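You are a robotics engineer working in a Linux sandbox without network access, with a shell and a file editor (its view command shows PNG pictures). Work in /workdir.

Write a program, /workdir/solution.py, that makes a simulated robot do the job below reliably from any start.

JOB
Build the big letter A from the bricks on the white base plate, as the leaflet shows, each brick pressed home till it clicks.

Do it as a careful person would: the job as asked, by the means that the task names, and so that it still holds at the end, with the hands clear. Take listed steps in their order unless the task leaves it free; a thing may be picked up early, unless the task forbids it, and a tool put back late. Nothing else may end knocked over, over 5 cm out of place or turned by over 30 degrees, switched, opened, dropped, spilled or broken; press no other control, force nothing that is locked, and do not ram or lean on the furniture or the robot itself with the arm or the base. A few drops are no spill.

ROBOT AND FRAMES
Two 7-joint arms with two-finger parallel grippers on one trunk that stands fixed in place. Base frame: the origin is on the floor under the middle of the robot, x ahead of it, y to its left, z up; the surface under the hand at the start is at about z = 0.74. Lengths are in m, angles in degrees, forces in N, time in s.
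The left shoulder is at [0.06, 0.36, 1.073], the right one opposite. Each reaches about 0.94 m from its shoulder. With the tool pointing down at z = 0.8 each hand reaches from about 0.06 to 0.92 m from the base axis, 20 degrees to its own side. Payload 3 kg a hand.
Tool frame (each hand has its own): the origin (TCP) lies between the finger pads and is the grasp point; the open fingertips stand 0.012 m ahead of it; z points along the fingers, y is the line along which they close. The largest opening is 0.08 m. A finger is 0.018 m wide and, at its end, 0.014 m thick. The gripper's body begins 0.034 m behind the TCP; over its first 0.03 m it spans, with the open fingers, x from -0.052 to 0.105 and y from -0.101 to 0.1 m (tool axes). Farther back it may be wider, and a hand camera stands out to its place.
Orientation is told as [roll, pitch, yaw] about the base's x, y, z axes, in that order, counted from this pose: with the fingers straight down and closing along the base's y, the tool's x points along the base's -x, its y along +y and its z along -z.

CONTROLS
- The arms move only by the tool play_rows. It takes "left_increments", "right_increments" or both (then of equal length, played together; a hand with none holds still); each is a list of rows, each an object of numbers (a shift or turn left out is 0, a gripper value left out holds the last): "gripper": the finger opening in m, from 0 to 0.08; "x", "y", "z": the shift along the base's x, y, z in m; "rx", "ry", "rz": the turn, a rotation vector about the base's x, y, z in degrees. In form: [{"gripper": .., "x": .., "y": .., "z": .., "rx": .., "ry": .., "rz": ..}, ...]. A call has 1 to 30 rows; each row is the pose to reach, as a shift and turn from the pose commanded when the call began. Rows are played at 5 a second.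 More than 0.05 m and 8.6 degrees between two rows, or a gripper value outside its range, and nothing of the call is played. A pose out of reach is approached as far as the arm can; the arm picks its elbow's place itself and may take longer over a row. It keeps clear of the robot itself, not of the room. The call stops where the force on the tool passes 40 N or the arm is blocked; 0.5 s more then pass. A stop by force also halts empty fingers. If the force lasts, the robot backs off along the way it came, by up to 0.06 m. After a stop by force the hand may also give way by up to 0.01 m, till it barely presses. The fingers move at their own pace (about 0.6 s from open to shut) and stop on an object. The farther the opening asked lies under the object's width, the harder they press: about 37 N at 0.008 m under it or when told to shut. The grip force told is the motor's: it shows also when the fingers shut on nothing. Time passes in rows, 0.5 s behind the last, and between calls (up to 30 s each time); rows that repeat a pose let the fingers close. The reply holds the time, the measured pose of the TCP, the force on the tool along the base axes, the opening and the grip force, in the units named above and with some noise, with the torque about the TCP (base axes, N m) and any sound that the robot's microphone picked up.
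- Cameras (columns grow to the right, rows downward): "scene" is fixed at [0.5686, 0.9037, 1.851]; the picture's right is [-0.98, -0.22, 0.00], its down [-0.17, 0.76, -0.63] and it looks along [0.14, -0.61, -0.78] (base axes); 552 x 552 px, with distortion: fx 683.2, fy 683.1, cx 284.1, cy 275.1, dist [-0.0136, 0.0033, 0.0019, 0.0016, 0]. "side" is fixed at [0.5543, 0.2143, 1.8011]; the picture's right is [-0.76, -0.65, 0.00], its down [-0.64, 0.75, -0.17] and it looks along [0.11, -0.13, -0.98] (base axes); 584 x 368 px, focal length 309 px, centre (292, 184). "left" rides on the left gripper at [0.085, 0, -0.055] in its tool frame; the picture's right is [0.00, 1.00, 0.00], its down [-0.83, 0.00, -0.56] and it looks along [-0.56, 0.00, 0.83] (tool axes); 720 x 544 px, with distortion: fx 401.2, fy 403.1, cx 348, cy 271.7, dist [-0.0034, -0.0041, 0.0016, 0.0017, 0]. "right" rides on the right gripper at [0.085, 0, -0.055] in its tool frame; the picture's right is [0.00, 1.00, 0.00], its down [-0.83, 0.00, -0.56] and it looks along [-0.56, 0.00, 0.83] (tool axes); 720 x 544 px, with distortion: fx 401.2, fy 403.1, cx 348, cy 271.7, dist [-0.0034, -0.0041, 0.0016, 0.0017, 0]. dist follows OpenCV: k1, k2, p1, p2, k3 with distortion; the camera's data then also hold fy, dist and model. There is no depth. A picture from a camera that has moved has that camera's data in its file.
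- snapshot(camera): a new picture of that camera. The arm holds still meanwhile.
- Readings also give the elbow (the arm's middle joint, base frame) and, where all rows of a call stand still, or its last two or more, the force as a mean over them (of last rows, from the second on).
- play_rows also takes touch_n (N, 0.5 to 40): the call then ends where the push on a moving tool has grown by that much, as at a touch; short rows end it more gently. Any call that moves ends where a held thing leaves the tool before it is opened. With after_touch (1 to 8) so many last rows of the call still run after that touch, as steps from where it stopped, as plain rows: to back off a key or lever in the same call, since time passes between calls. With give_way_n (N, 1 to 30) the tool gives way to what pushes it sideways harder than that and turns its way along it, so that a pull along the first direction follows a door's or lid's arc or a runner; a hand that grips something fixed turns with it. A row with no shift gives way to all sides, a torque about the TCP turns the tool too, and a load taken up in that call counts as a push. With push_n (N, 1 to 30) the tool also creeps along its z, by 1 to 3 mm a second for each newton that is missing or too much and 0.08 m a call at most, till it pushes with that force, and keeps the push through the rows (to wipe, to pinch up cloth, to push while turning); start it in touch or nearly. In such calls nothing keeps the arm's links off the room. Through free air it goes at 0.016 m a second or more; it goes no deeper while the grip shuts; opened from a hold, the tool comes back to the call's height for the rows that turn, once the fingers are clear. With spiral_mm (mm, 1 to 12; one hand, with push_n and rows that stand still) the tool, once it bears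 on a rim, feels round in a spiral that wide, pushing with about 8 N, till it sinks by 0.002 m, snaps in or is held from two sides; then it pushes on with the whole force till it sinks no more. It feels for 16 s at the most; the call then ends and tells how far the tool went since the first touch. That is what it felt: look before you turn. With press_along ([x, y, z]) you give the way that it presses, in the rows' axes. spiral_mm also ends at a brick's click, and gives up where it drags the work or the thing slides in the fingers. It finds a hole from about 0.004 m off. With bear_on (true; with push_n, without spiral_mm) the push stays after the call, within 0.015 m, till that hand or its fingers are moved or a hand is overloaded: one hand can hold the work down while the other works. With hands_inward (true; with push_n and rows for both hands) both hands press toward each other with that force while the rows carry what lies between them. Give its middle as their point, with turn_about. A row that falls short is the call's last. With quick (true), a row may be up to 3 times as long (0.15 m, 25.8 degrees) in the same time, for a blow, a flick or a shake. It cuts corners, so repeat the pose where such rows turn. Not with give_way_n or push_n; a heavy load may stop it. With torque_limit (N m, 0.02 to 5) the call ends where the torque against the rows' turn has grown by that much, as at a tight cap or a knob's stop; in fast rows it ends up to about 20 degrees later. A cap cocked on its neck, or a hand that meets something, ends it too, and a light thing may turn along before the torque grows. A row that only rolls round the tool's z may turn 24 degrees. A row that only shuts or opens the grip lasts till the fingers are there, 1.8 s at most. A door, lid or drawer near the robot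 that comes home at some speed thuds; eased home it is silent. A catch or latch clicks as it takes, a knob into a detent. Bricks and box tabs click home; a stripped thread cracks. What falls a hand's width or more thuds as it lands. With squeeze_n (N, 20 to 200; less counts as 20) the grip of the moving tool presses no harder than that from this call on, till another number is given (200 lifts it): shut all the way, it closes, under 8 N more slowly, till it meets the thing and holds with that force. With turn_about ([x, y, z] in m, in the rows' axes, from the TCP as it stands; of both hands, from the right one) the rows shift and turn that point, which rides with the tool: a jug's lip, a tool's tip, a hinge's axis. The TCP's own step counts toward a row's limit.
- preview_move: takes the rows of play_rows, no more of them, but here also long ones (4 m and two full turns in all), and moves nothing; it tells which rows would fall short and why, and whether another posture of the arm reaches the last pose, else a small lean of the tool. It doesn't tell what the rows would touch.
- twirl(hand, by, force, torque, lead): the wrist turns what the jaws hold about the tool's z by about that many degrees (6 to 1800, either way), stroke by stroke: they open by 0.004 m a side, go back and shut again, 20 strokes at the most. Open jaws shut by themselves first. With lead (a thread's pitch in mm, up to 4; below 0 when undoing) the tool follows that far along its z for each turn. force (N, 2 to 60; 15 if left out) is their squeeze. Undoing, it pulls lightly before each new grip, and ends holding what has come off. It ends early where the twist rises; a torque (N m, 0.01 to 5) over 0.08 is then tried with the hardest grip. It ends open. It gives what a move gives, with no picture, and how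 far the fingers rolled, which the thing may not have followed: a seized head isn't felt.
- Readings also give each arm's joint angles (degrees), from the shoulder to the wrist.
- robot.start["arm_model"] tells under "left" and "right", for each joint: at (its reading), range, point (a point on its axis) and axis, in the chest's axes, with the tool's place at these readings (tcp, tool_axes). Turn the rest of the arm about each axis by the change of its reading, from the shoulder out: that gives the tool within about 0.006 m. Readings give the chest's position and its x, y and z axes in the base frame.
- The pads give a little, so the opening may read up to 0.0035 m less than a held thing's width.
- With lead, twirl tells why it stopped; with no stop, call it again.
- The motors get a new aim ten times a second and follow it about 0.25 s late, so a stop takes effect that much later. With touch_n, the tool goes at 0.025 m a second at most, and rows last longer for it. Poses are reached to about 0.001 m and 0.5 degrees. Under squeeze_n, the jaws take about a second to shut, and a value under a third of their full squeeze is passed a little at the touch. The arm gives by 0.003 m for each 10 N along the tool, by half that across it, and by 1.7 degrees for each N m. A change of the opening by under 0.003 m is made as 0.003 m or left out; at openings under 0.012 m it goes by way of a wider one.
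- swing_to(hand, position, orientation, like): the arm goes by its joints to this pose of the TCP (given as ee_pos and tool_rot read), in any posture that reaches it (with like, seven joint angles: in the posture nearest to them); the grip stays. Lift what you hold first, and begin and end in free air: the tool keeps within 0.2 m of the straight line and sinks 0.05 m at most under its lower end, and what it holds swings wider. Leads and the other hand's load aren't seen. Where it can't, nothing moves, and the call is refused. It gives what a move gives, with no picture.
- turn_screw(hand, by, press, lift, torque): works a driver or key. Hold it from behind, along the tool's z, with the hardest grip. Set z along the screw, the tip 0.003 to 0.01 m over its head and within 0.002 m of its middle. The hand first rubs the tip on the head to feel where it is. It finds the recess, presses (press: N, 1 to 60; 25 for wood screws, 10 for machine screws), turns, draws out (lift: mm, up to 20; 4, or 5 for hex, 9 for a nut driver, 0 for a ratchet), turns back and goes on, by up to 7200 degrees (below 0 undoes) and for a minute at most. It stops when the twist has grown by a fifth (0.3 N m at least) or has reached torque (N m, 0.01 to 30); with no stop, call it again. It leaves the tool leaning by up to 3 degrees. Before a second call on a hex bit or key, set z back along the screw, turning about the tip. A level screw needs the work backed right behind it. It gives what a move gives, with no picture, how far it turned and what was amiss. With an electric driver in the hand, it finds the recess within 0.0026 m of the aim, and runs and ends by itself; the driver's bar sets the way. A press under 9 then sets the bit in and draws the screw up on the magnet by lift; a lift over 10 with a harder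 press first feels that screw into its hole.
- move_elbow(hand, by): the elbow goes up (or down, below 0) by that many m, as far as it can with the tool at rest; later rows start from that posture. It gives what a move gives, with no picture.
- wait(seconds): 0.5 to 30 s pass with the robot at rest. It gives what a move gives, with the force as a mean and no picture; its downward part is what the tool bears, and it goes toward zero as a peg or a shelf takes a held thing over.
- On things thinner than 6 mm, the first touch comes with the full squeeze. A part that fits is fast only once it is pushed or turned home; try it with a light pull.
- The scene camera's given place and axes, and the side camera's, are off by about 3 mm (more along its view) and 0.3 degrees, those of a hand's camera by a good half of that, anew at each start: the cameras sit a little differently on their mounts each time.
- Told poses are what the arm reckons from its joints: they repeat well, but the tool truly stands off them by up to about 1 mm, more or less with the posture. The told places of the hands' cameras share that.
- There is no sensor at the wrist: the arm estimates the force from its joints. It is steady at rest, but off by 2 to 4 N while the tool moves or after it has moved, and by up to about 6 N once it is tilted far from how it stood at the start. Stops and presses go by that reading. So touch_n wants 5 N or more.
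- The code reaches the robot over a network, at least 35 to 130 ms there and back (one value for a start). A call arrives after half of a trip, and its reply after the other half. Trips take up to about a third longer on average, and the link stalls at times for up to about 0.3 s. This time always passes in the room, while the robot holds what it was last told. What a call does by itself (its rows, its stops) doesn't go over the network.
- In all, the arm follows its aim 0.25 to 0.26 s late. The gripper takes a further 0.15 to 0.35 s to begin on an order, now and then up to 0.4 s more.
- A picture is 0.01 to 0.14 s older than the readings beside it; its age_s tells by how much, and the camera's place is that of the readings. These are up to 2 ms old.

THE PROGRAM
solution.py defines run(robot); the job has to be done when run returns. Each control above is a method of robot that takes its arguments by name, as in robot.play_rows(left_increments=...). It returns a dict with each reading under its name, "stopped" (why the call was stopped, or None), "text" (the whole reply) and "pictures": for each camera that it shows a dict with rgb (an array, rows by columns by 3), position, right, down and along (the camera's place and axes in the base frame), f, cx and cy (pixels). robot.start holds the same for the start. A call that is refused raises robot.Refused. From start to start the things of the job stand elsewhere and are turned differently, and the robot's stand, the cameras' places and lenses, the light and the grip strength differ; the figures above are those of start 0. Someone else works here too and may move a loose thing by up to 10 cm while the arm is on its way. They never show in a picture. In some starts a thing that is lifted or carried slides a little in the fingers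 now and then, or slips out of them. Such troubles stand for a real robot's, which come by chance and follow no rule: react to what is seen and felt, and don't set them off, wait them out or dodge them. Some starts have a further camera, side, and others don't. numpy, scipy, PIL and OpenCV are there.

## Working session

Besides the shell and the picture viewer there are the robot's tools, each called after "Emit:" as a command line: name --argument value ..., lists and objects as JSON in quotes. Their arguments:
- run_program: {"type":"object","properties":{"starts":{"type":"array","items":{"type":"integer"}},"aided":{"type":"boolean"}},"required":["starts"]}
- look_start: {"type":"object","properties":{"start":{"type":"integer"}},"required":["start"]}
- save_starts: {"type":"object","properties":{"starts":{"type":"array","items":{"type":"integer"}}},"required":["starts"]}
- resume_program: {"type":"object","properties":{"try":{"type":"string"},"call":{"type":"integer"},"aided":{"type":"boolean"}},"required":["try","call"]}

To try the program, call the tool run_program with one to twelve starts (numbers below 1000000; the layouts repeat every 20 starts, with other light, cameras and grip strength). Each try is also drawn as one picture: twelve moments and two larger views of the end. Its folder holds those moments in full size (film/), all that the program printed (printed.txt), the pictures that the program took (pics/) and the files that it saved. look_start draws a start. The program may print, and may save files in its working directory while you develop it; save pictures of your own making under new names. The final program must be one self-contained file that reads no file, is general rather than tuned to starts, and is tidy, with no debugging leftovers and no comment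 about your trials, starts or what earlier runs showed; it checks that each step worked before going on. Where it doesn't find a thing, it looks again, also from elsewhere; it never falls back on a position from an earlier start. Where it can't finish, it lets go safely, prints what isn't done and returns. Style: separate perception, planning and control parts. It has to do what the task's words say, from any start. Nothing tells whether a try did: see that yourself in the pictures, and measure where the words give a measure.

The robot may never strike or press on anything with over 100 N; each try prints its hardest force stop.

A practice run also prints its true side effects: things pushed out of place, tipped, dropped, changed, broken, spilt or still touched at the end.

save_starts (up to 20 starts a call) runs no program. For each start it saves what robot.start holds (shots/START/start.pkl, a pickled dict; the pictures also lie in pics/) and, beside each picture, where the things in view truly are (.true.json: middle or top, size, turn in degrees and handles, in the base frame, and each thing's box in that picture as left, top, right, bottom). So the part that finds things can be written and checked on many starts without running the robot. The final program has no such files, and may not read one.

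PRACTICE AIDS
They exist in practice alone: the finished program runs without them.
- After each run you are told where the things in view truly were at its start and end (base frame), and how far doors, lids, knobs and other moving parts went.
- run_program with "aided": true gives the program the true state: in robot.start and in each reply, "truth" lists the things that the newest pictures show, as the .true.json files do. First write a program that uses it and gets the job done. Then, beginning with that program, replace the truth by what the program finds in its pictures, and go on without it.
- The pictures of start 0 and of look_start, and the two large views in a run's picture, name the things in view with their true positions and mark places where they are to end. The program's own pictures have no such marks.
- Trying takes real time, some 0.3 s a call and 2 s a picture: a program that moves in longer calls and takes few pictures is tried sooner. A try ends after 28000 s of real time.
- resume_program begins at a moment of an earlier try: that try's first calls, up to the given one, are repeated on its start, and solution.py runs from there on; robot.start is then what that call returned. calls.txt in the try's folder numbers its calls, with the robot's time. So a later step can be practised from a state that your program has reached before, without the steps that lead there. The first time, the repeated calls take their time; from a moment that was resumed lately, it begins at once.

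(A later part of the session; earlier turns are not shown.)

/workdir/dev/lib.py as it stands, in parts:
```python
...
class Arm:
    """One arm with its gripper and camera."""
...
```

Emit:
run_program --starts '[40,41,42,43,44,45,46,47,48,49,52,56]'

```text
start 40: the program ran to its end; ended at 614 s after 536 calls; force stops 0; side effects: none; picture: runs/021_start40/film.png
truly, at the start (base frame, m): white base plate middle [0.741, 0.083, 0.745], turned 36.0 degrees; blue two-by-three brick middle [0.707, -0.214, 0.757], turned -108.0 degrees; blue two-by-three brick middle [0.641, -0.117, 0.757], turned -95.0 degrees; orange two-by-three brick middle [0.709, -0.314, 0.757], turned -117.0 degrees; orange two-by-three brick middle [0.582, 0.445, 0.757], turned -90.0 degrees; red two-by-three brick middle [0.625, -0.197, 0.757], turned -103.0 degrees; red two-by-three brick middle [0.724, -0.134, 0.757], turned -95.0 degrees; green two-by-three brick middle [0.676, 0.287, 0.757], turned -81.0 degrees; green two-by-three brick middle [0.587, 0.363, 0.757], turned -82.0 degrees; yellow two-by-ten brick middle [0.753, 0.406, 0.757], turned -87.0 degrees; blue two-by-three brick middle [0.671, 0.369, 0.757], turned -86.0 degrees; blue two-by-three brick middle [0.666, 0.451, 0.757], turned -84.0 degrees; orange two-by-three brick middle [0.773, -0.311, 0.757], turned -108.0 degrees; orange two-by-three brick middle [0.608, -0.277, 0.757], turned -101.0 degrees; pink two-by-six brick middle [0.799, -0.184, 0.757], turned -105.0 degrees; pink two-by-two sloped brick middle [0.592, 0.282, 0.757], turned -81.0 degrees
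truly, at the end (base frame, m): white base plate middle [0.755, 0.081, 0.745], turned 35.0 degrees; blue two-by-three brick middle [0.788, 0.104, 0.854], turned 35.0 degrees; blue two-by-three brick middle [0.723, 0.057, 0.854], turned -145.0 degrees; orange two-by-three brick middle [0.814, 0.122, 0.777], turned 35.0 degrees; orange two-by-three brick middle [0.697, 0.039, 0.777], turned -145.0 degrees; red two-by-three brick middle [0.71, 0.048, 0.797], turned 35.0 degrees; red two-by-three brick middle [0.801, 0.113, 0.796], turned -145.0 degrees; green two-by-three brick middle [0.71, 0.048, 0.816], turned -145.0 degrees; green two-by-three brick middle [0.801, 0.113, 0.816], turned 35.0 degrees; yellow two-by-ten brick middle [0.756, 0.081, 0.835], turned -145.0 degrees; blue two-by-three brick middle [0.697, 0.039, 0.758], turned -145.0 degrees; blue two-by-three brick middle [0.814, 0.122, 0.758], turned -145.0 degrees; orange two-by-three brick middle [0.723, 0.057, 0.873], turned 35.0 degrees; orange two-by-three brick middle [0.788, 0.104, 0.873], turned 35.0 degrees; pink two-by-six brick middle [0.756, 0.081, 0.893], turned -144.0 degrees; pink two-by-two sloped brick middle [0.743, 0.071, 0.912], turned -145.0 degrees
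solution.py:1560: RuntimeWarning: invalid value encountered in arccos
  lean = lambda T: np.degrees(np.arccos(-T[2, 2]))
The letter A is built; each brick clicked home.

start 41: the program ran to its end; ended at 500 s after 460 calls; force stops 0; side effects: none; picture: runs/021_start41/film.png
truly, at the start (base frame, m): white base plate middle [0.658, 0.075, 0.745], turned -151.0 degrees; blue two-by-three brick middle [0.572, -0.203, 0.757], turned -15.0 degrees; blue two-by-three brick middle [0.475, -0.146, 0.757], turned -78.0 degrees; orange two-by-three brick middle [0.573, -0.302, 0.757], turned -83.0 degrees; orange two-by-three brick middle [0.494, 0.432, 0.757], turned -73.0 degrees; red two-by-three brick middle [0.482, -0.227, 0.757], turned -86.0 degrees; red two-by-three brick middle [0.559, -0.139, 0.757], turned -78.0 degrees; green two-by-three brick middle [0.63, 0.308, 0.757], turned -64.0 degrees; green two-by-three brick middle [0.523, 0.355, 0.757], turned -64.0 degrees; yellow two-by-ten brick middle [0.668, 0.444, 0.757], turned -70.0 degrees; blue two-by-three brick middle [0.587, 0.386, 0.757], turned -96.0 degrees; blue two-by-three brick middle [0.572, 0.461, 0.757], turned -67.0 degrees; orange two-by-three brick middle [0.656, -0.295, 0.757], turned -91.0 degrees; orange two-by-three brick middle [0.489, -0.309, 0.757], turned -84.0 degrees; pink two-by-six brick middle [0.645, -0.165, 0.757], turned -88.0 degrees; pink two-by-two sloped brick middle [0.552, 0.278, 0.757], turned -64.0 degrees
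truly, at the end (base frame, m): white base plate middle [0.675, 0.071, 0.745], turned -151.0 degrees; blue two-by-three brick middle [0.612, 0.036, 0.758], turned 29.0 degrees; blue two-by-three brick middle [0.71, 0.09, 0.854], turned -151.0 degrees; orange two-by-three brick middle [0.641, 0.051, 0.873], turned 29.0 degrees; orange two-by-three brick middle [0.612, 0.035, 0.777], turned -151.0 degrees; red two-by-three brick middle [0.724, 0.098, 0.797], turned 29.0 degrees; red two-by-three brick middle [0.626, 0.043, 0.796], turned 29.0 degrees; green two-by-three brick middle [0.724, 0.098, 0.816], turned -151.0 degrees; green two-by-three brick middle [0.626, 0.043, 0.816], turned -151.0 degrees; yellow two-by-ten brick middle [0.675, 0.07, 0.835], turned -151.0 degrees; blue two-by-three brick middle [0.64, 0.051, 0.854], turned -151.0 degrees; blue two-by-three brick middle [0.738, 0.106, 0.758], turned -151.0 degrees; orange two-by-three brick middle [0.71, 0.09, 0.873], turned 29.0 degrees; orange two-by-three brick middle [0.738, 0.106, 0.777], turned 29.0 degrees; pink two-by-six brick middle [0.676, 0.07, 0.893], turned 29.0 degrees; pink two-by-two sloped brick middle [0.662, 0.062, 0.912], turned -151.0 degrees
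Setback: the blue 2x3 brick can't be built in as it is held.
The letter A is built; each brick clicked home.

start 42: the program ran to its end; ended at 488 s after 438 calls; force stops 0; side effects: none; picture: runs/021_start42/film.png
truly, at the start (base frame, m): white base plate middle [0.612, -0.014, 0.745], turned 160.0 degrees; blue two-by-three brick middle [0.514, -0.294, 0.757], turned -11.0 degrees; blue two-by-three brick middle [0.445, -0.192, 0.757], turned -84.0 degrees; orange two-by-three brick middle [0.547, -0.355, 0.757], turned 131.0 degrees; orange two-by-three brick middle [0.475, 0.436, 0.757], turned -101.0 degrees; red two-by-three brick middle [0.443, -0.274, 0.757], turned -92.0 degrees; red two-by-three brick middle [0.529, -0.194, 0.757], turned -85.0 degrees; green two-by-three brick middle [0.537, 0.262, 0.757], turned -92.0 degrees; green two-by-three brick middle [0.465, 0.355, 0.757], turned -93.0 degrees; yellow two-by-ten brick middle [0.635, 0.364, 0.757], turned -98.0 degrees; blue two-by-three brick middle [0.563, 0.369, 0.757], turned 173.0 degrees; blue two-by-three brick middle [0.559, 0.425, 0.757], turned -95.0 degrees; orange two-by-three brick middle [0.609, -0.36, 0.757], turned -97.0 degrees; orange two-by-three brick middle [0.441, -0.356, 0.757], turned -90.0 degrees; pink two-by-six brick middle [0.612, -0.23, 0.757], turned -94.0 degrees; pink two-by-two sloped brick middle [0.454, 0.273, 0.757], turned -92.0 degrees
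truly, at the end (base frame, m): white base plate middle [0.622, -0.007, 0.745], turned 160.0 degrees; blue two-by-three brick middle [0.555, 0.018, 0.758], turned -20.0 degrees; blue two-by-three brick middle [0.69, -0.031, 0.758], turned -20.0 degrees; orange two-by-three brick middle [0.555, 0.018, 0.777], turned 160.0 degrees; orange two-by-three brick middle [0.69, -0.031, 0.777], turned -20.0 degrees; red two-by-three brick middle [0.57, 0.013, 0.796], turned -20.0 degrees; red two-by-three brick middle [0.675, -0.026, 0.797], turned -20.0 degrees; green two-by-three brick middle [0.675, -0.026, 0.816], turned -20.0 degrees; green two-by-three brick middle [0.57, 0.013, 0.816], turned -20.0 degrees; yellow two-by-ten brick middle [0.623, -0.006, 0.835], turned -20.0 degrees; blue two-by-three brick middle [0.66, -0.02, 0.854], turned 160.0 degrees; blue two-by-three brick middle [0.585, 0.007, 0.854], turned -20.0 degrees; orange two-by-three brick middle [0.661, -0.02, 0.873], turned -20.0 degrees; orange two-by-three brick middle [0.585, 0.008, 0.873], turned -20.0 degrees; pink two-by-six brick middle [0.623, -0.006, 0.893], turned -20.0 degrees; pink two-by-two sloped brick middle [0.638, -0.012, 0.916], turned -20.0 degrees
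The letter A is built; each brick clicked home.

start 43: the program ran to its end; ended at 523 s after 636 calls; force stops 2, the hardest at 46 N; side effects: none; picture: runs/021_start43/film.png
truly, at the start (base frame, m): white base plate middle [0.606, -0.004, 0.745], turned -26.0 degrees; blue two-by-three brick middle [0.497, -0.267, 0.757], turned -117.0 degrees; blue two-by-three brick middle [0.456, -0.183, 0.757], turned -93.0 degrees; orange two-by-three brick middle [0.493, -0.349, 0.757], turned 103.0 degrees; orange two-by-three brick middle [0.461, 0.41, 0.757], turned -87.0 degrees; red two-by-three brick middle [0.442, -0.263, 0.757], turned -101.0 degrees; red two-by-three brick middle [0.539, -0.197, 0.757], turned -93.0 degrees; green two-by-three brick middle [0.564, 0.257, 0.757], turned -78.0 degrees; green two-by-three brick middle [0.471, 0.328, 0.757], turned -78.0 degrees; yellow two-by-ten brick middle [0.634, 0.38, 0.757], turned -84.0 degrees; blue two-by-three brick middle [0.538, 0.344, 0.757], turned -175.0 degrees; blue two-by-three brick middle [0.544, 0.419, 0.757], turned -81.0 degrees; orange two-by-three brick middle [0.594, -0.373, 0.757], turned -106.0 degrees; orange two-by-three brick middle [0.428, -0.344, 0.757], turned -99.0 degrees; pink two-by-six brick middle [0.616, -0.245, 0.757], turned -103.0 degrees; pink two-by-two sloped brick middle [0.48, 0.247, 0.757], turned -78.0 degrees
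truly, at the end (base frame, m): white base plate middle [0.621, -0.008, 0.745], turned -25.0 degrees; blue two-by-three brick middle [0.497, -0.267, 0.757], turned -117.0 degrees; blue two-by-three brick middle [0.686, -0.039, 0.758], turned -25.0 degrees; orange two-by-three brick middle [0.493, -0.349, 0.757], turned 103.0 degrees; orange two-by-three brick middle [0.556, 0.022, 0.777], turned -25.0 degrees; red two-by-three brick middle [0.57, 0.015, 0.796], turned -25.0 degrees; red two-by-three brick middle [0.672, -0.032, 0.796], turned -25.0 degrees; green two-by-three brick middle [0.57, 0.015, 0.816], turned -25.0 degrees; green two-by-three brick middle [0.672, -0.032, 0.816], turned -25.0 degrees; yellow two-by-ten brick middle [0.625, -0.01, 0.839], turned -25.0 degrees; blue two-by-three brick middle [0.538, 0.344, 0.757], turned -175.0 degrees; blue two-by-three brick middle [0.556, 0.022, 0.758], turned -25.0 degrees; orange two-by-three brick middle [0.594, -0.373, 0.757], turned -106.0 degrees; orange two-by-three brick middle [0.686, -0.039, 0.777], turned -25.0 degrees; pink two-by-six brick middle [0.616, -0.245, 0.757], turned -103.0 degrees; pink two-by-two sloped brick middle [0.48, 0.247, 0.757], turned -78.0 degrees
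Setback: the yellow 2x10 brick didn't click home.
Setback: no yellow 2x10 brick could be seen well enough.
Setback: no yellow 2x10 brick could be seen well enough.
Setback: no yellow 2x10 brick could be seen well enough.
Setback: no yellow 2x10 brick could be seen well enough.
Setback: no yellow 2x10 brick could be seen well enough.
Setback: no yellow 2x10 brick could be seen well enough.
Setback: no yellow 2x10 brick could be seen well enough.
Setback: no yellow 2x10 brick could be seen well enough.
Setback: no yellow 2x10 brick could be seen well enough.
Setback: no yellow 2x10 brick could be seen well enough.
Setback: no yellow 2x10 brick could be seen well enough.
Setback: no yellow 2x10 brick could be seen well enough.
Setback: no yellow 2x10 brick could be seen well enough.
Giving up: no yellow 2x10 brick could be seen well enough.
Not built in: yellow 2x10 brick, blue 2x3 brick, blue 2x3 brick, orange 2x3 brick, orange 2x3 brick, pink 2x6 brick, pink sloped 2x2 brick, pink sloped 2x2 brick.

start 44: the program ran to its end; ended at 1529 s after 1088 calls; force stops 4, the hardest at 104 N; side effects: big a on the floor; big a on the floor; big a on the floor; picture: runs/021_start44/film.png
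truly, at the start (base frame, m): white base plate middle [0.595, 0.007, 0.745], turned -150.0 degrees; blue two-by-three brick middle [0.542, -0.326, 0.757], turned 16.0 degrees; blue two-by-three brick middle [0.478, -0.25, 0.757], turned -78.0 degrees; orange two-by-three brick middle [0.576, -0.424, 0.757], turned 98.0 degrees; orange two-by-three brick middle [0.481, 0.358, 0.757], turned -82.0 degrees; red two-by-three brick middle [0.485, -0.332, 0.757], turned -86.0 degrees; red two-by-three brick middle [0.561, -0.243, 0.757], turned -78.0 degrees; green two-by-three brick middle [0.598, 0.215, 0.757], turned -72.0 degrees; green two-by-three brick middle [0.498, 0.277, 0.757], turned -73.0 degrees; yellow two-by-ten brick middle [0.656, 0.344, 0.757], turned -78.0 degrees; blue two-by-three brick middle [0.581, 0.295, 0.757], turned -78.0 degrees; blue two-by-three brick middle [0.563, 0.375, 0.757], turned -76.0 degrees; orange two-by-three brick middle [0.659, -0.399, 0.757], turned -91.0 degrees; orange two-by-three brick middle [0.492, -0.413, 0.757], turned -84.0 degrees; pink two-by-six brick middle [0.648, -0.269, 0.757], turned -88.0 degrees; pink two-by-two sloped brick middle [0.515, 0.197, 0.757], turned -73.0 degrees
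truly, at the end (base frame, m): white base plate middle [0.445, -0.045, 0.745], turned -19.0 degrees; blue two-by-three brick middle [0.528, -0.074, 0.758], turned 161.0 degrees; blue two-by-three brick middle [0.478, -0.25, 0.757], turned -78.0 degrees; orange two-by-three brick middle [0.576, -0.424, 0.757], turned 98.0 degrees; orange two-by-three brick middle [0.377, -0.022, 0.777], turned -19.0 degrees; red two-by-three brick middle [0.496, -0.063, 0.796], turned 161.0 degrees; red two-by-three brick middle [0.355, 0.206, 0.016], turned 14.0 degrees; green two-by-three brick middle [0.36, 0.187, 0.016], turned -166.0 degrees; green two-by-three brick middle [0.495, -0.063, 0.815], turned -19.0 degrees; yellow two-by-ten brick middle [0.31, 0.155, 0.016], turned -166.0 degrees; blue two-by-three brick middle [0.581, 0.295, 0.757], turned -78.0 degrees; blue two-by-three brick middle [0.377, -0.022, 0.758], turned 161.0 degrees; orange two-by-three brick middle [0.659, -0.399, 0.757], turned -91.0 degrees; orange two-by-three brick middle [0.512, -0.069, 0.778], turned 161.0 degrees; pink two-by-six brick middle [0.648, -0.269, 0.757], turned -88.0 degrees; pink two-by-two sloped brick middle [0.515, 0.197, 0.757], turned -73.0 degrees
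Setback: the blue 2x3 brick can't be built in as it is held.
Setback: the blue 2x3 brick can't be built in as it is held.
Setback: the blue 2x3 brick didn't click home.
Setback: the blue 2x3 brick didn't click home.
Setback: the blue 2x3 brick didn't click home.
Setback: the blue 2x3 brick didn't click home.
Setback: the blue 2x3 brick didn't click home.
Setback: the plate can't be found.
Setback: the left arm was held up: stopped in row 18 (left hand): the force on the tool passed its limit at 53 N (the readings are from after the stop); the commanded pose is now the measured one.
Setback: the left arm was held up: stopped in row 12 (left hand): the force on the tool passed its limit at 58 N (the readings are from after the stop); the commanded pose is now the measured one.
Setback: the left arm was held up: stopped in row 12 (left hand): the force on the tool passed its limit at 104 N (the readings are from after the stop); the commanded pose is now the measured one.
Setback: the yellow 2x10 brick slipped out of the fingers.
Setback: no way was found to take a yellow 2x10 brick.
Setback: no way was found to take a yellow 2x10 brick.
Setback: no way was found to take a yellow 2x10 brick.
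Setback: no way was found to take a yellow 2x10 brick.
Setback: no way was found to take a yellow 2x10 brick.
Setback: no way was found to take a yellow 2x10 brick.
Setback: no way was found to take a yellow 2x10 brick.
Setback: no way was found to take a yellow 2x10 brick.
Setback: no way was found to take a yellow 2x10 brick.
Giving up: no way was found to take a yellow 2x10 brick.
Not built in: yellow 2x10 brick, blue 2x3 brick, blue 2x3 brick, orange 2x3 brick, orange 2x3 brick, pink 2x6 brick, pink sloped 2x2 brick, pink sloped 2x2 brick.

start 45: the program ran to its end; ended at 477 s after 449 calls; force stops 2, the hardest at 41 N; side effects: none; picture: runs/021_start45/film.png
truly, at the start (base frame, m): white base plate middle [0.489, -0.069, 0.745], turned -149.0 degrees; blue two-by-three brick middle [0.435, -0.339, 0.757], turned 170.0 degrees; blue two-by-three brick middle [0.383, -0.244, 0.757], turned -84.0 degrees; orange two-by-three brick middle [0.463, -0.41, 0.757], turned -89.0 degrees; orange two-by-three brick middle [0.398, 0.317, 0.757], turned -78.0 degrees; red two-by-three brick middle [0.381, -0.326, 0.757], turned -92.0 degrees; red two-by-three brick middle [0.467, -0.246, 0.757], turned -85.0 degrees; green two-by-three brick middle [0.524, 0.183, 0.757], turned -68.0 degrees; green two-by-three brick middle [0.42, 0.238, 0.757], turned -69.0 degrees; yellow two-by-ten brick middle [0.573, 0.315, 0.757], turned -74.0 degrees; blue two-by-three brick middle [0.501, 0.261, 0.757], turned -74.0 degrees; blue two-by-three brick middle [0.478, 0.34, 0.757], turned -71.0 degrees; orange two-by-three brick middle [0.547, -0.412, 0.757], turned -97.0 degrees; orange two-by-three brick middle [0.379, -0.408, 0.757], turned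 -91.0 degrees; pink two-by-six brick middle [0.55, -0.282, 0.757], turned -94.0 degrees; pink two-by-two sloped brick middle [0.443, 0.159, 0.757], turned -69.0 degrees
truly, at the end (base frame, m): white base plate middle [0.5, -0.073, 0.745], turned -148.0 degrees; blue two-by-three brick middle [0.439, -0.112, 0.758], turned -148.0 degrees; blue two-by-three brick middle [0.561, -0.035, 0.758], turned 32.0 degrees; orange two-by-three brick middle [0.534, -0.052, 0.873], turned 32.0 degrees; orange two-by-three brick middle [0.466, -0.095, 0.873], turned -148.0 degrees; red two-by-three brick middle [0.453, -0.103, 0.796], turned 32.0 degrees; red two-by-three brick middle [0.548, -0.044, 0.796], turned 32.0 degrees; green two-by-three brick middle [0.453, -0.103, 0.816], turned -148.0 degrees; green two-by-three brick middle [0.548, -0.044, 0.816], turned -148.0 degrees; yellow two-by-ten brick middle [0.5, -0.073, 0.835], turned -148.0 degrees; blue two-by-three brick middle [0.534, -0.052, 0.854], turned -148.0 degrees; blue two-by-three brick middle [0.466, -0.095, 0.854], turned -148.0 degrees; orange two-by-three brick middle [0.439, -0.112, 0.777], turned 32.0 degrees; orange two-by-three brick middle [0.561, -0.035, 0.777], turned 32.0 degrees; pink two-by-six brick middle [0.5, -0.074, 0.893], turned 32.0 degrees; pink two-by-two sloped brick middle [0.514, -0.065, 0.912], turned 32.0 degrees
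The letter A is built; each brick clicked home.

start 46: the program ran to its end; ended at 492 s after 451 calls; force stops 2, the hardest at 55 N; side effects: none; picture: runs/021_start46/film.png
truly, at the start (base frame, m): white base plate middle [0.64, 0.04, 0.745], turned 162.0 degrees; blue two-by-three brick middle [0.646, -0.279, 0.757], turned -100.0 degrees; blue two-by-three brick middle [0.568, -0.192, 0.757], turned -87.0 degrees; orange two-by-three brick middle [0.665, -0.349, 0.757], turned 12.0 degrees; orange two-by-three brick middle [0.571, 0.393, 0.757], turned -93.0 degrees; red two-by-three brick middle [0.563, -0.273, 0.757], turned -94.0 degrees; red two-by-three brick middle [0.652, -0.197, 0.757], turned -87.0 degrees; green two-by-three brick middle [0.657, 0.23, 0.757], turned -84.0 degrees; green two-by-three brick middle [0.572, 0.311, 0.757], turned -85.0 degrees; yellow two-by-ten brick middle [0.739, 0.345, 0.757], turned -90.0 degrees; blue two-by-three brick middle [0.683, 0.323, 0.757], turned 18.0 degrees; blue two-by-three brick middle [0.655, 0.394, 0.757], turned -87.0 degrees; orange two-by-three brick middle [0.725, -0.366, 0.757], turned -100.0 degrees; orange two-by-three brick middle [0.557, -0.355, 0.757], turned -93.0 degrees; pink two-by-six brick middle [0.733, -0.236, 0.757], turned -97.0 degrees; pink two-by-two sloped brick middle [0.573, 0.229, 0.757], turned -84.0 degrees
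truly, at the end (base frame, m): white base plate middle [0.659, 0.042, 0.745], turned 162.0 degrees; blue two-by-three brick middle [0.698, 0.03, 0.854], turned -18.0 degrees; blue two-by-three brick middle [0.621, 0.055, 0.854], turned -18.0 degrees; orange two-by-three brick middle [0.698, 0.03, 0.873], turned -18.0 degrees; orange two-by-three brick middle [0.728, 0.02, 0.777], turned -18.0 degrees; red two-by-three brick middle [0.606, 0.059, 0.796], turned -18.0 degrees; red two-by-three brick middle [0.713, 0.025, 0.796], turned -18.0 degrees; green two-by-three brick middle [0.606, 0.059, 0.816], turned -18.0 degrees; green two-by-three brick middle [0.713, 0.025, 0.816], turned -18.0 degrees; yellow two-by-ten brick middle [0.659, 0.042, 0.835], turned -18.0 degrees; blue two-by-three brick middle [0.728, 0.02, 0.758], turned -18.0 degrees; blue two-by-three brick middle [0.591, 0.064, 0.758], turned -18.0 degrees; orange two-by-three brick middle [0.621, 0.055, 0.873], turned -18.0 degrees; orange two-by-three brick middle [0.591, 0.064, 0.777], turned -18.0 degrees; pink two-by-six brick middle [0.66, 0.043, 0.893], turned -18.0 degrees; pink two-by-two sloped brick middle [0.675, 0.038, 0.912], turned -18.0 degrees
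The letter A is built; each brick clicked home.

start 47: the program ran to its end; ended at 532 s after 486 calls; force stops 1, the hardest at 64 N; side effects: none; picture: runs/021_start47/film.png
truly, at the start (base frame, m): white base plate middle [0.576, -0.041, 0.745], turned -14.0 degrees; blue two-by-three brick middle [0.581, -0.36, 0.757], turned -106.0 degrees; blue two-by-three brick middle [0.513, -0.265, 0.757], turned -93.0 degrees; orange two-by-three brick middle [0.567, -0.441, 0.757], turned -98.0 degrees; orange two-by-three brick middle [0.499, 0.296, 0.757], turned -82.0 degrees; red two-by-three brick middle [0.499, -0.346, 0.757], turned -101.0 degrees; red two-by-three brick middle [0.596, -0.28, 0.757], turned -93.0 degrees; green two-by-three brick middle [0.614, 0.152, 0.757], turned -73.0 degrees; green two-by-three brick middle [0.515, 0.216, 0.757], turned -74.0 degrees; yellow two-by-ten brick middle [0.673, 0.281, 0.757], turned -79.0 degrees; blue two-by-three brick middle [0.587, 0.228, 0.757], turned 40.0 degrees; blue two-by-three brick middle [0.581, 0.313, 0.757], turned -76.0 degrees; orange two-by-three brick middle [0.65, -0.456, 0.757], turned -106.0 degrees; orange two-by-three brick middle [0.484, -0.426, 0.757], turned -99.0 degrees; pink two-by-six brick middle [0.672, -0.328, 0.757], turned -103.0 degrees; pink two-by-two sloped brick middle [0.532, 0.135, 0.757], turned -73.0 degrees
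truly, at the end (base frame, m): white base plate middle [0.586, -0.038, 0.745], turned -14.0 degrees; blue two-by-three brick middle [0.655, -0.056, 0.758], turned -14.0 degrees; blue two-by-three brick middle [0.516, -0.02, 0.758], turned -14.0 degrees; orange two-by-three brick middle [0.516, -0.02, 0.777], turned -14.0 degrees; orange two-by-three brick middle [0.625, -0.047, 0.873], turned -14.0 degrees; red two-by-three brick middle [0.531, -0.024, 0.796], turned -14.0 degrees; red two-by-three brick middle [0.64, -0.051, 0.797], turned -14.0 degrees; green two-by-three brick middle [0.532, -0.024, 0.816], turned -14.0 degrees; green two-by-three brick middle [0.64, -0.051, 0.816], turned -14.0 degrees; yellow two-by-ten brick middle [0.586, -0.037, 0.835], turned -14.0 degrees; blue two-by-three brick middle [0.625, -0.047, 0.854], turned -14.0 degrees; blue two-by-three brick middle [0.547, -0.028, 0.854], turned -14.0 degrees; orange two-by-three brick middle [0.547, -0.027, 0.873], turned -14.0 degrees; orange two-by-three brick middle [0.655, -0.055, 0.777], turned -14.0 degrees; pink two-by-six brick middle [0.586, -0.037, 0.893], turned -14.0 degrees; pink two-by-two sloped brick middle [0.602, -0.041, 0.912], turned -14.0 degrees
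The letter A is built; each brick clicked home.

start 48: the program ran to its end; ended at 440 s after 750 calls; force stops 2, the hardest at 41 N; side effects: none; picture: runs/021_start48/film.png
truly, at the start (base frame, m): white base plate middle [0.626, 0.005, 0.745], turned -95.0 degrees; blue two-by-three brick middle [0.581, -0.279, 0.757], turned -90.0 degrees; blue two-by-three brick middle [0.489, -0.207, 0.757], turned -77.0 degrees; orange two-by-three brick middle [0.59, -0.361, 0.757], turned -82.0 degrees; orange two-by-three brick middle [0.483, 0.403, 0.757], turned -99.0 degrees; red two-by-three brick middle [0.498, -0.288, 0.757], turned -85.0 degrees; red two-by-three brick middle [0.573, -0.198, 0.757], turned -77.0 degrees; green two-by-three brick middle [0.553, 0.232, 0.757], turned -89.0 degrees; green two-by-three brick middle [0.476, 0.321, 0.757], turned -90.0 degrees; yellow two-by-ten brick middle [0.646, 0.339, 0.757], turned -95.0 degrees; blue two-by-three brick middle [0.565, 0.323, 0.757], turned -89.0 degrees; blue two-by-three brick middle [0.567, 0.396, 0.757], turned -92.0 degrees; orange two-by-three brick middle [0.674, -0.352, 0.757], turned -90.0 degrees; orange two-by-three brick middle [0.506, -0.37, 0.757], turned -83.0 degrees; pink two-by-six brick middle [0.66, -0.223, 0.757], turned -87.0 degrees; pink two-by-two sloped brick middle [0.469, 0.24, 0.757], turned -90.0 degrees
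truly, at the end (base frame, m): white base plate middle [0.625, 0.01, 0.745], turned -95.0 degrees; blue two-by-three brick middle [0.619, -0.061, 0.758], turned -95.0 degrees; blue two-by-three brick middle [0.631, 0.082, 0.758], turned -95.0 degrees; orange two-by-three brick middle [0.59, -0.361, 0.757], turned -82.0 degrees; orange two-by-three brick middle [0.619, -0.061, 0.777], turned -95.0 degrees; red two-by-three brick middle [0.498, -0.288, 0.757], turned -85.0 degrees; red two-by-three brick middle [0.573, -0.198, 0.757], turned -77.0 degrees; green two-by-three brick middle [0.553, 0.232, 0.757], turned -89.0 degrees; green two-by-three brick middle [0.476, 0.321, 0.757], turned -90.0 degrees; yellow two-by-ten brick middle [0.646, 0.339, 0.757], turned -95.0 degrees; blue two-by-three brick middle [0.565, 0.323, 0.757], turned -89.0 degrees; blue two-by-three brick middle [0.567, 0.396, 0.757], turned -92.0 degrees; orange two-by-three brick middle [0.674, -0.352, 0.757], turned -90.0 degrees; orange two-by-three brick middle [0.506, -0.37, 0.757], turned -83.0 degrees; pink two-by-six brick middle [0.66, -0.223, 0.757], turned -87.0 degrees; pink two-by-two sloped brick middle [0.469, 0.24, 0.757], turned -90.0 degrees
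Setback: the blue 2x3 brick can't be built in as it is held.
Setback: no way was found to take a orange 2x3 brick.
Setback: no way was found to take a orange 2x3 brick.
Setback: no way was found to take a orange 2x3 brick.
Setback: no way was found to take a orange 2x3 brick.
Setback: no way was found to take a orange 2x3 brick.
Setback: no way was found to take a orange 2x3 brick.
Setback: no way was found to take a orange 2x3 brick.
Setback: no way was found to take a orange 2x3 brick.
Setback: no way was found to take a orange 2x3 brick.
Setback: no way was found to take a orange 2x3 brick.
Setback: no way was found to take a orange 2x3 brick.
Setback: no way was found to take a orange 2x3 brick.
Setback: no way was found to take a orange 2x3 brick.
Setback: no way was found to take a orange 2x3 brick.
Giving up: no way was found to take a orange 2x3 brick.
Not built in: orange 2x3 brick, red 2x3 brick, red 2x3 brick, green 2x3 brick, green 2x3 brick, yellow 2x10 brick, blue 2x3 brick, blue 2x3 brick, orange 2x3 brick, orange 2x3 brick, pink 2x6 brick, pink sloped 2x2 brick, pink sloped 2x2 brick.

start 49: the program ran to its end; ended at 496 s after 455 calls; force stops 0; side effects: none; picture: runs/021_start49/film.png
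truly, at the start (base frame, m): white base plate middle [0.67, 0.035, 0.745], turned -145.0 degrees; blue two-by-three brick middle [0.566, -0.274, 0.757], turned 84.0 degrees; blue two-by-three brick middle [0.488, -0.201, 0.757], turned -81.0 degrees; orange two-by-three brick middle [0.577, -0.363, 0.757], turned -86.0 degrees; orange two-by-three brick middle [0.531, 0.436, 0.757], turned -104.0 degrees; red two-by-three brick middle [0.49, -0.283, 0.757], turned -89.0 degrees; red two-by-three brick middle [0.572, -0.199, 0.757], turned -82.0 degrees; green two-by-three brick middle [0.586, 0.26, 0.757], turned -94.0 degrees; green two-by-three brick middle [0.517, 0.355, 0.757], turned -95.0 degrees; yellow two-by-ten brick middle [0.688, 0.358, 0.757], turned -100.0 degrees; blue two-by-three brick middle [0.6, 0.341, 0.757], turned -100.0 degrees; blue two-by-three brick middle [0.614, 0.421, 0.757], turned -97.0 degrees; orange two-by-three brick middle [0.661, -0.36, 0.757], turned -94.0 degrees; orange two-by-three brick middle [0.493, -0.365, 0.757], turned -87.0 degrees; pink two-by-six brick middle [0.657, -0.23, 0.757], turned -91.0 degrees; pink two-by-two sloped brick middle [0.503, 0.274, 0.757], turned -95.0 degrees
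truly, at the end (base frame, m): white base plate middle [0.683, 0.033, 0.745], turned -145.0 degrees; blue two-by-three brick middle [0.716, 0.056, 0.854], turned -145.0 degrees; blue two-by-three brick middle [0.624, -0.009, 0.758], turned 35.0 degrees; orange two-by-three brick middle [0.716, 0.056, 0.873], turned 35.0 degrees; orange two-by-three brick middle [0.742, 0.074, 0.777], turned -145.0 degrees; red two-by-three brick middle [0.638, 0.0, 0.796], turned 35.0 degrees; red two-by-three brick middle [0.729, 0.065, 0.797], turned 35.0 degrees; green two-by-three brick middle [0.729, 0.065, 0.816], turned -145.0 degrees; green two-by-three brick middle [0.638, 0.0, 0.816], turned -145.0 degrees; yellow two-by-ten brick middle [0.683, 0.033, 0.835], turned -145.0 degrees; blue two-by-three brick middle [0.651, 0.009, 0.854], turned -145.0 degrees; blue two-by-three brick middle [0.742, 0.074, 0.758], turned -145.0 degrees; orange two-by-three brick middle [0.651, 0.009, 0.873], turned 35.0 degrees; orange two-by-three brick middle [0.625, -0.009, 0.777], turned 35.0 degrees; pink two-by-six brick middle [0.684, 0.033, 0.893], turned 35.0 degrees; pink two-by-two sloped brick middle [0.671, 0.023, 0.912], turned -145.0 degrees
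The letter A is built; each brick clicked home.

start 52: the program ran to its end; ended at 159 s after 169 calls; force stops 2, the hardest at 45 N; side effects: big a is still touched; picture: runs/021_start52/film.png
truly, at the start (base frame, m): white base plate middle [0.57, 0.054, 0.745], turned -83.0 degrees; blue two-by-three brick middle [0.504, -0.269, 0.757], turned -28.0 degrees; blue two-by-three brick middle [0.434, -0.189, 0.757], turned -77.0 degrees; orange two-by-three brick middle [0.549, -0.359, 0.757], turned -45.0 degrees; orange two-by-three brick middle [0.465, 0.429, 0.757], turned -101.0 degrees; red two-by-three brick middle [0.442, -0.27, 0.757], turned -85.0 degrees; red two-by-three brick middle [0.517, -0.18, 0.757], turned -77.0 degrees; green two-by-three brick middle [0.528, 0.256, 0.757], turned -91.0 degrees; green two-by-three brick middle [0.455, 0.348, 0.757], turned -92.0 degrees; yellow two-by-ten brick middle [0.625, 0.359, 0.757], turned -97.0 degrees; blue two-by-three brick middle [0.511, 0.345, 0.757], turned -179.0 degrees; blue two-by-three brick middle [0.548, 0.419, 0.757], turned -95.0 degrees; orange two-by-three brick middle [0.618, -0.334, 0.757], turned -90.0 degrees; orange two-by-three brick middle [0.451, -0.352, 0.757], turned -83.0 degrees; pink two-by-six brick middle [0.604, -0.204, 0.757], turned -87.0 degrees; pink two-by-two sloped brick middle [0.445, 0.266, 0.757], turned -92.0 degrees
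truly, at the end (base frame, m): white base plate middle [0.577, 0.058, 0.745], turned -83.0 degrees; blue two-by-three brick middle [0.359, -0.56, 1.049], turned -83.0 degrees; blue two-by-three brick middle [0.434, -0.189, 0.757], turned -77.0 degrees; orange two-by-three brick middle [0.549, -0.359, 0.757], turned -45.0 degrees; orange two-by-three brick middle [0.465, 0.429, 0.757], turned -101.0 degrees; red two-by-three brick middle [0.442, -0.27, 0.757], turned -85.0 degrees; red two-by-three brick middle [0.517, -0.18, 0.757], turned -77.0 degrees; green two-by-three brick middle [0.528, 0.256, 0.757], turned -91.0 degrees; green two-by-three brick middle [0.455, 0.348, 0.757], turned -92.0 degrees; yellow two-by-ten brick middle [0.625, 0.359, 0.757], turned -97.0 degrees; blue two-by-three brick middle [0.511, 0.345, 0.757], turned -179.0 degrees; blue two-by-three brick middle [0.548, 0.419, 0.757], turned -95.0 degrees; orange two-by-three brick middle [0.618, -0.334, 0.757], turned -90.0 degrees; orange two-by-three brick middle [0.451, -0.352, 0.757], turned -83.0 degrees; pink two-by-six brick middle [0.604, -0.204, 0.757], turned -87.0 degrees; pink two-by-two sloped brick middle [0.445, 0.266, 0.757], turned -92.0 degrees
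Setback: the blue 2x3 brick can't be built in as it is held.
Setback: the blue 2x3 brick can't be built in as it is held.
Setback: the blue 2x3 brick can't be built in as it is held.
Setback: the blue 2x3 brick can't be built in as it is held.
Setback: the blue 2x3 brick can't be built in as it is held.
Setback: the blue 2x3 brick can't be built in as it is held.
Setback: no place was found to leave the blue 2x3 brick.
Setback: no place was found to leave the blue 2x3 brick.
Setback: no place was found to leave the blue 2x3 brick.
Setback: no place was found to leave the blue 2x3 brick.
Setback: no place was found to leave the blue 2x3 brick.
Setback: no place was found to leave the blue 2x3 brick.
Setback: no place was found to leave the blue 2x3 brick.
Setback: no place was found to leave the blue 2x3 brick.
Giving up: no place was found to leave the blue 2x3 brick.
Setback: no place was found to leave the blue 2x3 brick.
Setback: no place was found to leave the blue 2x3 brick.
Setback: no place was found to leave the blue 2x3 brick.
Setback: no place was found to leave the blue 2x3 brick.
Setback: no place was found to leave the blue 2x3 brick.
Setback: no place was found to leave the blue 2x3 brick.
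Setback: no place was found to leave the blue 2x3 brick.
Setback: no place was found to leave the blue 2x3 brick.
Setback: no place was found to leave the blue 2x3 brick.
Setback: no place was found to leave the blue 2x3 brick.
Setback: no place was found to leave the blue 2x3 brick.
Setback: no place was found to leave the blue 2x3 brick.
Setback: no place was found to leave the blue 2x3 brick.
Setback: no place was found to leave the blue 2x3 brick.
Not built in: blue 2x3 brick, blue 2x3 brick, orange 2x3 brick, orange 2x3 brick, red 2x3 brick, red 2x3 brick, green 2x3 brick, green 2x3 brick, yellow 2x10 brick, blue 2x3 brick, blue 2x3 brick, orange 2x3 brick, orange 2x3 brick, pink 2x6 brick, pink sloped 2x2 brick, pink sloped 2x2 brick.

start 56: the program ran to its end; ended at 670 s after 804 calls; force stops 0; side effects: none; picture: runs/021_start56/film.png
truly, at the start (base frame, m): white base plate middle [0.707, -0.098, 0.745], turned 145.0 degrees; blue two-by-three brick middle [0.609, -0.366, 0.757], turned 95.0 degrees; blue two-by-three brick middle [0.537, -0.305, 0.757], turned -77.0 degrees; orange two-by-three brick middle [0.65, -0.441, 0.757], turned 48.0 degrees; orange two-by-three brick middle [0.6, 0.324, 0.757], turned -115.0 degrees; red two-by-three brick middle [0.546, -0.386, 0.757], turned -84.0 degrees; red two-by-three brick middle [0.62, -0.295, 0.757], turned -77.0 degrees; green two-by-three brick middle [0.62, 0.141, 0.757], turned -105.0 degrees; green two-by-three brick middle [0.57, 0.248, 0.757], turned -106.0 degrees; yellow two-by-ten brick middle [0.739, 0.218, 0.757], turned -111.0 degrees; blue two-by-three brick middle [0.649, 0.218, 0.757], turned -111.0 degrees; blue two-by-three brick middle [0.678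, 0.294, 0.757], turned -108.0 degrees; orange two-by-three brick middle [0.722, -0.449, 0.757], turned -90.0 degrees; orange two-by-three brick middle [0.555, -0.468, 0.757], turned -83.0 degrees; pink two-by-six brick middle [0.707, -0.32, 0.757], turned -87.0 degrees; pink two-by-two sloped brick middle [0.541, 0.171, 0.757], turned -106.0 degrees
truly, at the end (base frame, m): white base plate middle [0.711, -0.09, 0.745], turned 146.0 degrees; blue two-by-three brick middle [0.652, -0.05, 0.758], turned 146.0 degrees; blue two-by-three brick middle [0.771, -0.13, 0.758], turned -34.0 degrees; orange two-by-three brick middle [0.652, -0.05, 0.777], turned 146.0 degrees; orange two-by-three brick middle [0.679, -0.066, 0.874], turned -34.0 degrees; red two-by-three brick middle [0.665, -0.059, 0.797], turned -34.0 degrees; red two-by-three brick middle [0.758, -0.121, 0.797], turned -34.0 degrees; green two-by-three brick middle [0.758, -0.121, 0.816], turned 146.0 degrees; green two-by-three brick middle [0.665, -0.058, 0.816], turned -34.0 degrees; yellow two-by-ten brick middle [0.712, -0.089, 0.835], turned -34.0 degrees; blue two-by-three brick middle [0.679, -0.067, 0.854], turned -34.0 degrees; blue two-by-three brick middle [0.746, -0.111, 0.854], turned -34.0 degrees; orange two-by-three brick middle [0.771, -0.13, 0.777], turned -34.0 degrees; orange two-by-three brick middle [0.746, -0.111, 0.874], turned -34.0 degrees; pink two-by-six brick middle [0.713, -0.088, 0.893], turned -34.0 degrees; pink two-by-two sloped brick middle [0.7, -0.079, 0.912], turned 146.0 degrees
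Setback: the pink sloped 2x2 brick didn't click home.
Setback: no pink sloped 2x2 brick could be seen well enough.
Setback: no pink sloped 2x2 brick could be seen well enough.
Setback: no pink sloped 2x2 brick could be seen well enough.
Setback: no pink sloped 2x2 brick could be seen well enough.
Setback: no pink sloped 2x2 brick could be seen well enough.
Setback: no pink sloped 2x2 brick could be seen well enough.
Setback: no pink sloped 2x2 brick could be seen well enough.
Setback: no pink sloped 2x2 brick could be seen well enough.
Setback: no pink sloped 2x2 brick could be seen well enough.
Setback: no pink sloped 2x2 brick could be seen well enough.
Setback: no pink sloped 2x2 brick could be seen well enough.
Setback: no pink sloped 2x2 brick could be seen well enough.
Setback: no pink sloped 2x2 brick could be seen well enough.
Giving up: no pink sloped 2x2 brick could be seen well enough.
Not built in: pink sloped 2x2 brick.
```

```bash
cd /workdir
echo == 42; tail -32 runs/021_start42/notes.txt | cut -c1-170; echo == 56; grep -n "sloped" runs/021_start56/notes.txt | head -5 | cut -c1-170;  awk '/sloped/{f=1} f' runs/021_start56/notes.txt | head -60 | cut -c1-170
```

```text
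== 42
[370]     preview refused left left BUILD cost 3.3 open 0.056 hold [-2.  0. 18.] from [0.454 0.274 0.761] tilt 1 to [ 0.609 -0.001  0.917] tilt 0
[371]     left hand would fall short: row 29, 30 (row 29: joint 7 at its end (1 is at the shoulder); short by 0.001 m and 36.0 degrees; another posture of the arm reaches
[371]     preview refused left left BUILD cost 3.7 open 0.056 hold [-2.  0. 18.] from [0.619 0.236 0.761] tilt 0 to [ 0.609 -0.001  0.917] tilt 0
[372]     left hand would fall short: row 29, 30 (row 29: joint 7 at its end (1 is at the shoulder); short by 0.002 m and 37.0 degrees; another posture of the arm reaches
[372]     preview refused left left BUILD cost 3.8 open 0.056 hold [-5.  0. 18.] from [0.454 0.277 0.761] tilt 1 to [ 0.612 -0.002  0.917] tilt 0
[379] pink sloped 2x2 brick: left BUILD cost 1.7 open 0.056 hold [-2.  0. 18.] from [0.619 0.238 0.762] tilt 1 to [ 0.609 -0.001  0.917] tilt 0
[385]     SLID 1.8 [ 0.7 -0.  -1. ] [-0.5  1.6 -0.1]
[385]     hover 0.94 934 plate moved [ 0.9 -0.4  0.4] 0.2
    ready: seen seat - aimed (tool axes) [-0.28  0.1   0.3 ] [0.07 1.86 0.21] hits 838 0.94
    touch              [ 0.  -0.4  3.8] [ 0.  -0.4  0.1] [-1.4 -2.2  2.1]  stop
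    pressed            [ 0.  -0.5  1.3] [ 0.  -0.4  0.1] [-4.  -0.9  9.7]  
    pressed            [ 0.3 -0.7  1. ] [-0.2 -0.6  0. ] [-4.  -1.8 12.9] CLICK 
    eased              [ 0.4 -0.4  1. ] [-0.1 -0.5 -0.3] [-1.5 -2.1  0.7]  
    after: held False build True
[396]     newest: 0.91 0.9 0.99
[403] pink sloped 2x2 brick: left BUILD cost 0.5 open 0.056 hold [-2.  0. 18.] from [0.454 0.275 0.762] tilt 0 to [ 0.637 -0.011  0.917] tilt 0
[409]     hover 0.82 725 plate moved [-0.3 -0.1  0.3] 0.0
    ready: seen seat - aimed (tool axes) [-0.07 -0.02 -0.08] [-0.01 -1.45 -0.03] hits 609 0.73
    touch              [-0.2  0.6  3.7] [0.  0.3 0.2] [-2.2 -1.1  0.3] CLICK stop
    eased              [-0.2  0.6  3.7] [0.  0.3 0.2] [-2.2 -1.1  0.3] CLICK stop
    after: seen seat - tool (tool axes) [2.74 0.15 1.92] [-0.42  3.68 -0.15] hits 645 0.74
[417]     newest: 0.76 0.24 1.00
[420]     view right [ 0.56 -0.01  1.04] missing []
[421]     newest: 0.79 0.38 0.88
[423]     view right [0.64 0.07 1.04] missing []
[424]     newest: 0.79 0.21 0.98
[426]     view right [ 0.64 -0.09  1.04] missing []
[427]     newest: 0.86 0.45 1.00
[430]     view left [0.5  0.27 1.08] missing []
[431]     newest: 0.92 0.0 0.00
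[433]     view right [ 0.5  -0.27  1.08] missing []
[434]     newest: 0.9 0.69 1.00
== 56
1:[2]     view left [0.5  0.27 1.08] missing ['blue2x3', 'orange2x3', 'red2x3', 'green2x3', 'yellow2x10', 'pink2x6', 'pinksloped 2x2']
2:[5]     view right [ 0.5  -0.27  1.08] missing ['blue2x3', 'orange2x3', 'red2x3', 'pink2x6', 'pinksloped 2x2']
215:[421] pink sloped 2x2 brick: right BUILD cost 4.3 open 0.056 hold [-2.  0. 20.] from [0.693 0.098 0.764] tilt 20 to [ 0.722 -0.1    0.92 ] tilt 20
225:[446] pink sloped 2x2 brick: right BUILD cost 2.9 open 0.056 hold [-2.  0. 18.] from [0.542 0.173 0.761] tilt 1 to [ 0.698 -0.083  0.917] tilt 0
249:[488] SETBACK the pink sloped 2x2 brick didn't click home
[2]     view left [0.5  0.27 1.08] missing ['blue2x3', 'orange2x3', 'red2x3', 'green2x3', 'yellow2x10', 'pink2x6', 'pinksloped 2x2']
[5]     view right [ 0.5  -0.27  1.08] missing ['blue2x3', 'orange2x3', 'red2x3', 'pink2x6', 'pinksloped 2x2']
[8]     view left [0.62 0.2  1.08] missing ['orange2x3']
[12]     view right [ 0.62 -0.2   1.08] missing ['orange2x3']
[20] blue 2x3 brick: right BUILD cost 0.2 open 0.056 hold [ 0.  0. 18.] from [ 0.536 -0.306  0.762] tilt 0 to [ 0.766 -0.138  0.764] tilt 0
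[26]     hover 0.97 772 plate moved [-0.2 -0.7 -1.5] 0.4
    ready: seen seat - aimed (tool axes) [-0.25 -0.49 -0.18] [ 0.14 -0.08  0.03] hits 694 0.92
    touch              [0.4 0.  3.8] [-0.1 -0.2  0.2] [0.4 0.4 0. ]  stop
    pressed            [1.8 0.9 2.4] [-0.1 -0.4  0.2] [-3.1 -1.8 15.3]  
    pressed            [2.  0.6 0.5] [-0.  -0.4  0.2] [-3.  -0.4 16.7]  
    pressed            [2.1 0.7 0.4] [ 0.  -0.4  0.2] [-5.1 -1.2 22. ]  
    pressed            [2.4 0.7 0. ] [ 0.1 -0.3  0.2] [-6.6 -1.6 27.8] CLICK 
    eased              [2.4 0.9 0.1] [-0.1 -0.2  0.2] [0.1 0.4 2.1]  
    after: seen seat - tool (tool axes) [ 0.29 -0.02  0.06] [ 0.06 -0.33  0.03] hits 712 0.90
[39]     newest: 0.97 0.94 0.97
[46] blue 2x3 brick: right BUILD cost 0.2 open 0.056 hold [ 0.  0. 18.] from [ 0.609 -0.367  0.762] tilt 0 to [ 0.649 -0.056  0.763] tilt 0
[52]     hover 0.96 434 plate moved [0.3 0.2 0.6] 0.2
    ready: seen seat - aimed (tool axes) [ 0.01 -0.2   0.06] [-0.15 -0.12 -0.06] hits 302 0.90
    touch              [ 0.3 -0.1  3.3] [ 0.2  0.1 -0. ] [-0.4  1.   0.1]  stop
    pressed            [1.  0.8 0.2] [-0.1 -0.1 -0. ] [-3.1 -2.9 13.1]  
    pressed            [1.2 0.8 0.1] [-0.1 -0.  -0. ] [-4.5 -2.7 18.7] CLICK 
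    eased              [ 0.8  0.9 -0. ] [-0.1 -0.   0.1] [-0.6 -0.4 -0.4]  
    after: seen seat - tool (tool axes) [ 0.09 -0.03  0.2 ] [ 0.29 -0.21  0.11] hits 318 0.93
[63]     newest: 0.98 0.95 0.99
[70] orange 2x3 brick: right BUILD cost 0.2 open 0.056 hold [ 0.  0. 18.] from [ 0.722 -0.449  0.761] tilt 0 to [ 0.768 -0.136  0.783] tilt 0
[76]     hover 0.97 822 plate moved [-0.2 -0.3 -0.4] 0.2
    ready: seen seat - aimed (tool axes) [ 0.36 -0.23 -0.31] [-0.01 -0.03  0.14] hits 751 0.89
    touch              [0.3 0.2 3.2] [-0.2 -0.2 -0. ] [0.7 0.1 0. ]  stop
    pressed            [1.3 0.7 2.7] [ 0.  -0.1  0.1] [-4.2 -2.1 14.6]  
    pressed            [1.6 0.8 0. ] [ 0.  -0.1  0.1] [-3.7 -1.9 17.5] CLICK 
    eased              [0.7 0.9 0.2] [-0.1 -0.   0.1] [-0.6 -0.9  0.4]  
    after: seen seat - tool (tool axes) [ 0.25 -0.07  0.1 ] [-0.06  0.09  0.  ] hits 745 0.89
[87]     newest: 0.97 0.93 0.97
[94] orange 2x3 brick: right BUILD cost 0.2 open 0.056 hold [ 0.  0. 18.] from [ 0.649 -0.441  0.761] tilt 0 to [ 0.649 -0.054  0.782] tilt 0
[100]     hover 1.0 543 plate moved [ 0.5 -0.2  0.2] 0.2
    ready: seen seat - aimed (tool axes) [ 0.26  0.14 -0.31] [ 0.07  0.09 -0.06] hits 420 0.94
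    touch              [0.2 0.5 3.5] [-0.2 -0.2 -0.2] [ 1.1 -1.2  0.1]  stop
    pressed            [0.9 0.6 0. ] [-0.   0.1 -0.2] [-3.6 -3.4 12.8] CLICK 
    eased              [ 1.1 -0.2  0.2] [-0.   0.2 -0.1] [-0.7 -0.7 -0.9]  
    after: seen seat - tool (tool axes) [ 0.02 -0.11  0.11] [ 0.05 -0.14  0.01] hits 382 0.89
[110]     newest: 0.98 0.96 0.96
[117] red 2x3 brick: right BUILD cost 0.2 open 0.056 hold [-8.  0. 18.] from [ 0.622 -0.303  0.762] tilt 0 to [ 0.762 -0.13   0.802] tilt 0
[123]     hover 0.99 737 plate moved [-0.6 -0.4 -0.2] 0.2
    ready: seen seat - aimed (tool axes) [ 0.12  0.12 -0.06] [-0.03 -0.13  0.05] hits 757 0.97
    touch              [ 0.5 -0.1  3.2] [-0.1  0.1 -0.1] [ 0.2 -0.7  0.4]  stop
    pressed            [0.7 0.2 2.7] [-0.  -0.1 -0.1] [-1.4  0.1 10.8]  
    pressed            [0.6 0.2 0.2] [ 0.  -0.  -0.1] [-2.9 -1.6 12.4] CLICK 
    eased              [-0.5  0.2  0.1] [ 0.  -0.  -0.1] [-0.6 -0.9  0.3]  
    after: seen seat - tool (tool axes) [ 0.35 -0.12 -0.06] [-0.12  0.13 -0.06] hits 690 0.93
[134]     newest: 1.0 1.0 0.97
[141] red 2x3 brick: right BUILD cost 0.2 open 0.056 hold [ 8.  0. 18.] from [ 0.545 -0.379  0.761] tilt 0 to [ 0.655 -0.058  0.802] tilt 0
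[147]     hover 0.99 738 plate moved [ 0.  -0.1  0. ] 0.2
    ready: seen seat - aimed (tool axes) [ 0.12  0.2  -0.16] [-0.03 -0.01 -0.08] hits 584 0.94
    touch              [-0.2  0.2  3. ] [ 0.  -0.2  0.1] [-1.2  0.2 -0.4]  stop
    pressed            [0.3 0.6 1.1] [ 0.1 -0.3  0. ] [-2.  -1.9  8.3]  
    pressed            [0.4 0.7 0.6] [-0.  -0.2  0. ] [-4.  -2.9 11.5] CLICK 
    eased              [0.6 0.8 0.6] [ 0.  -0.2  0.1] [-1.4 -0.2 -0.4]  
    after: seen seat - tool (tool axes) [ 0.13 -0.01  0.28] [0.26 0.13 0.06] hits 592 0.96
[158]     newest: 0.98 0.97 0.98
[159]     right hand would fall short: row 11, 12, 13, 14, 15 (row 11: joint 7 at its end (1 is at the shoulder); short by 0.003 m and 1.0 degrees; another posture of the
```

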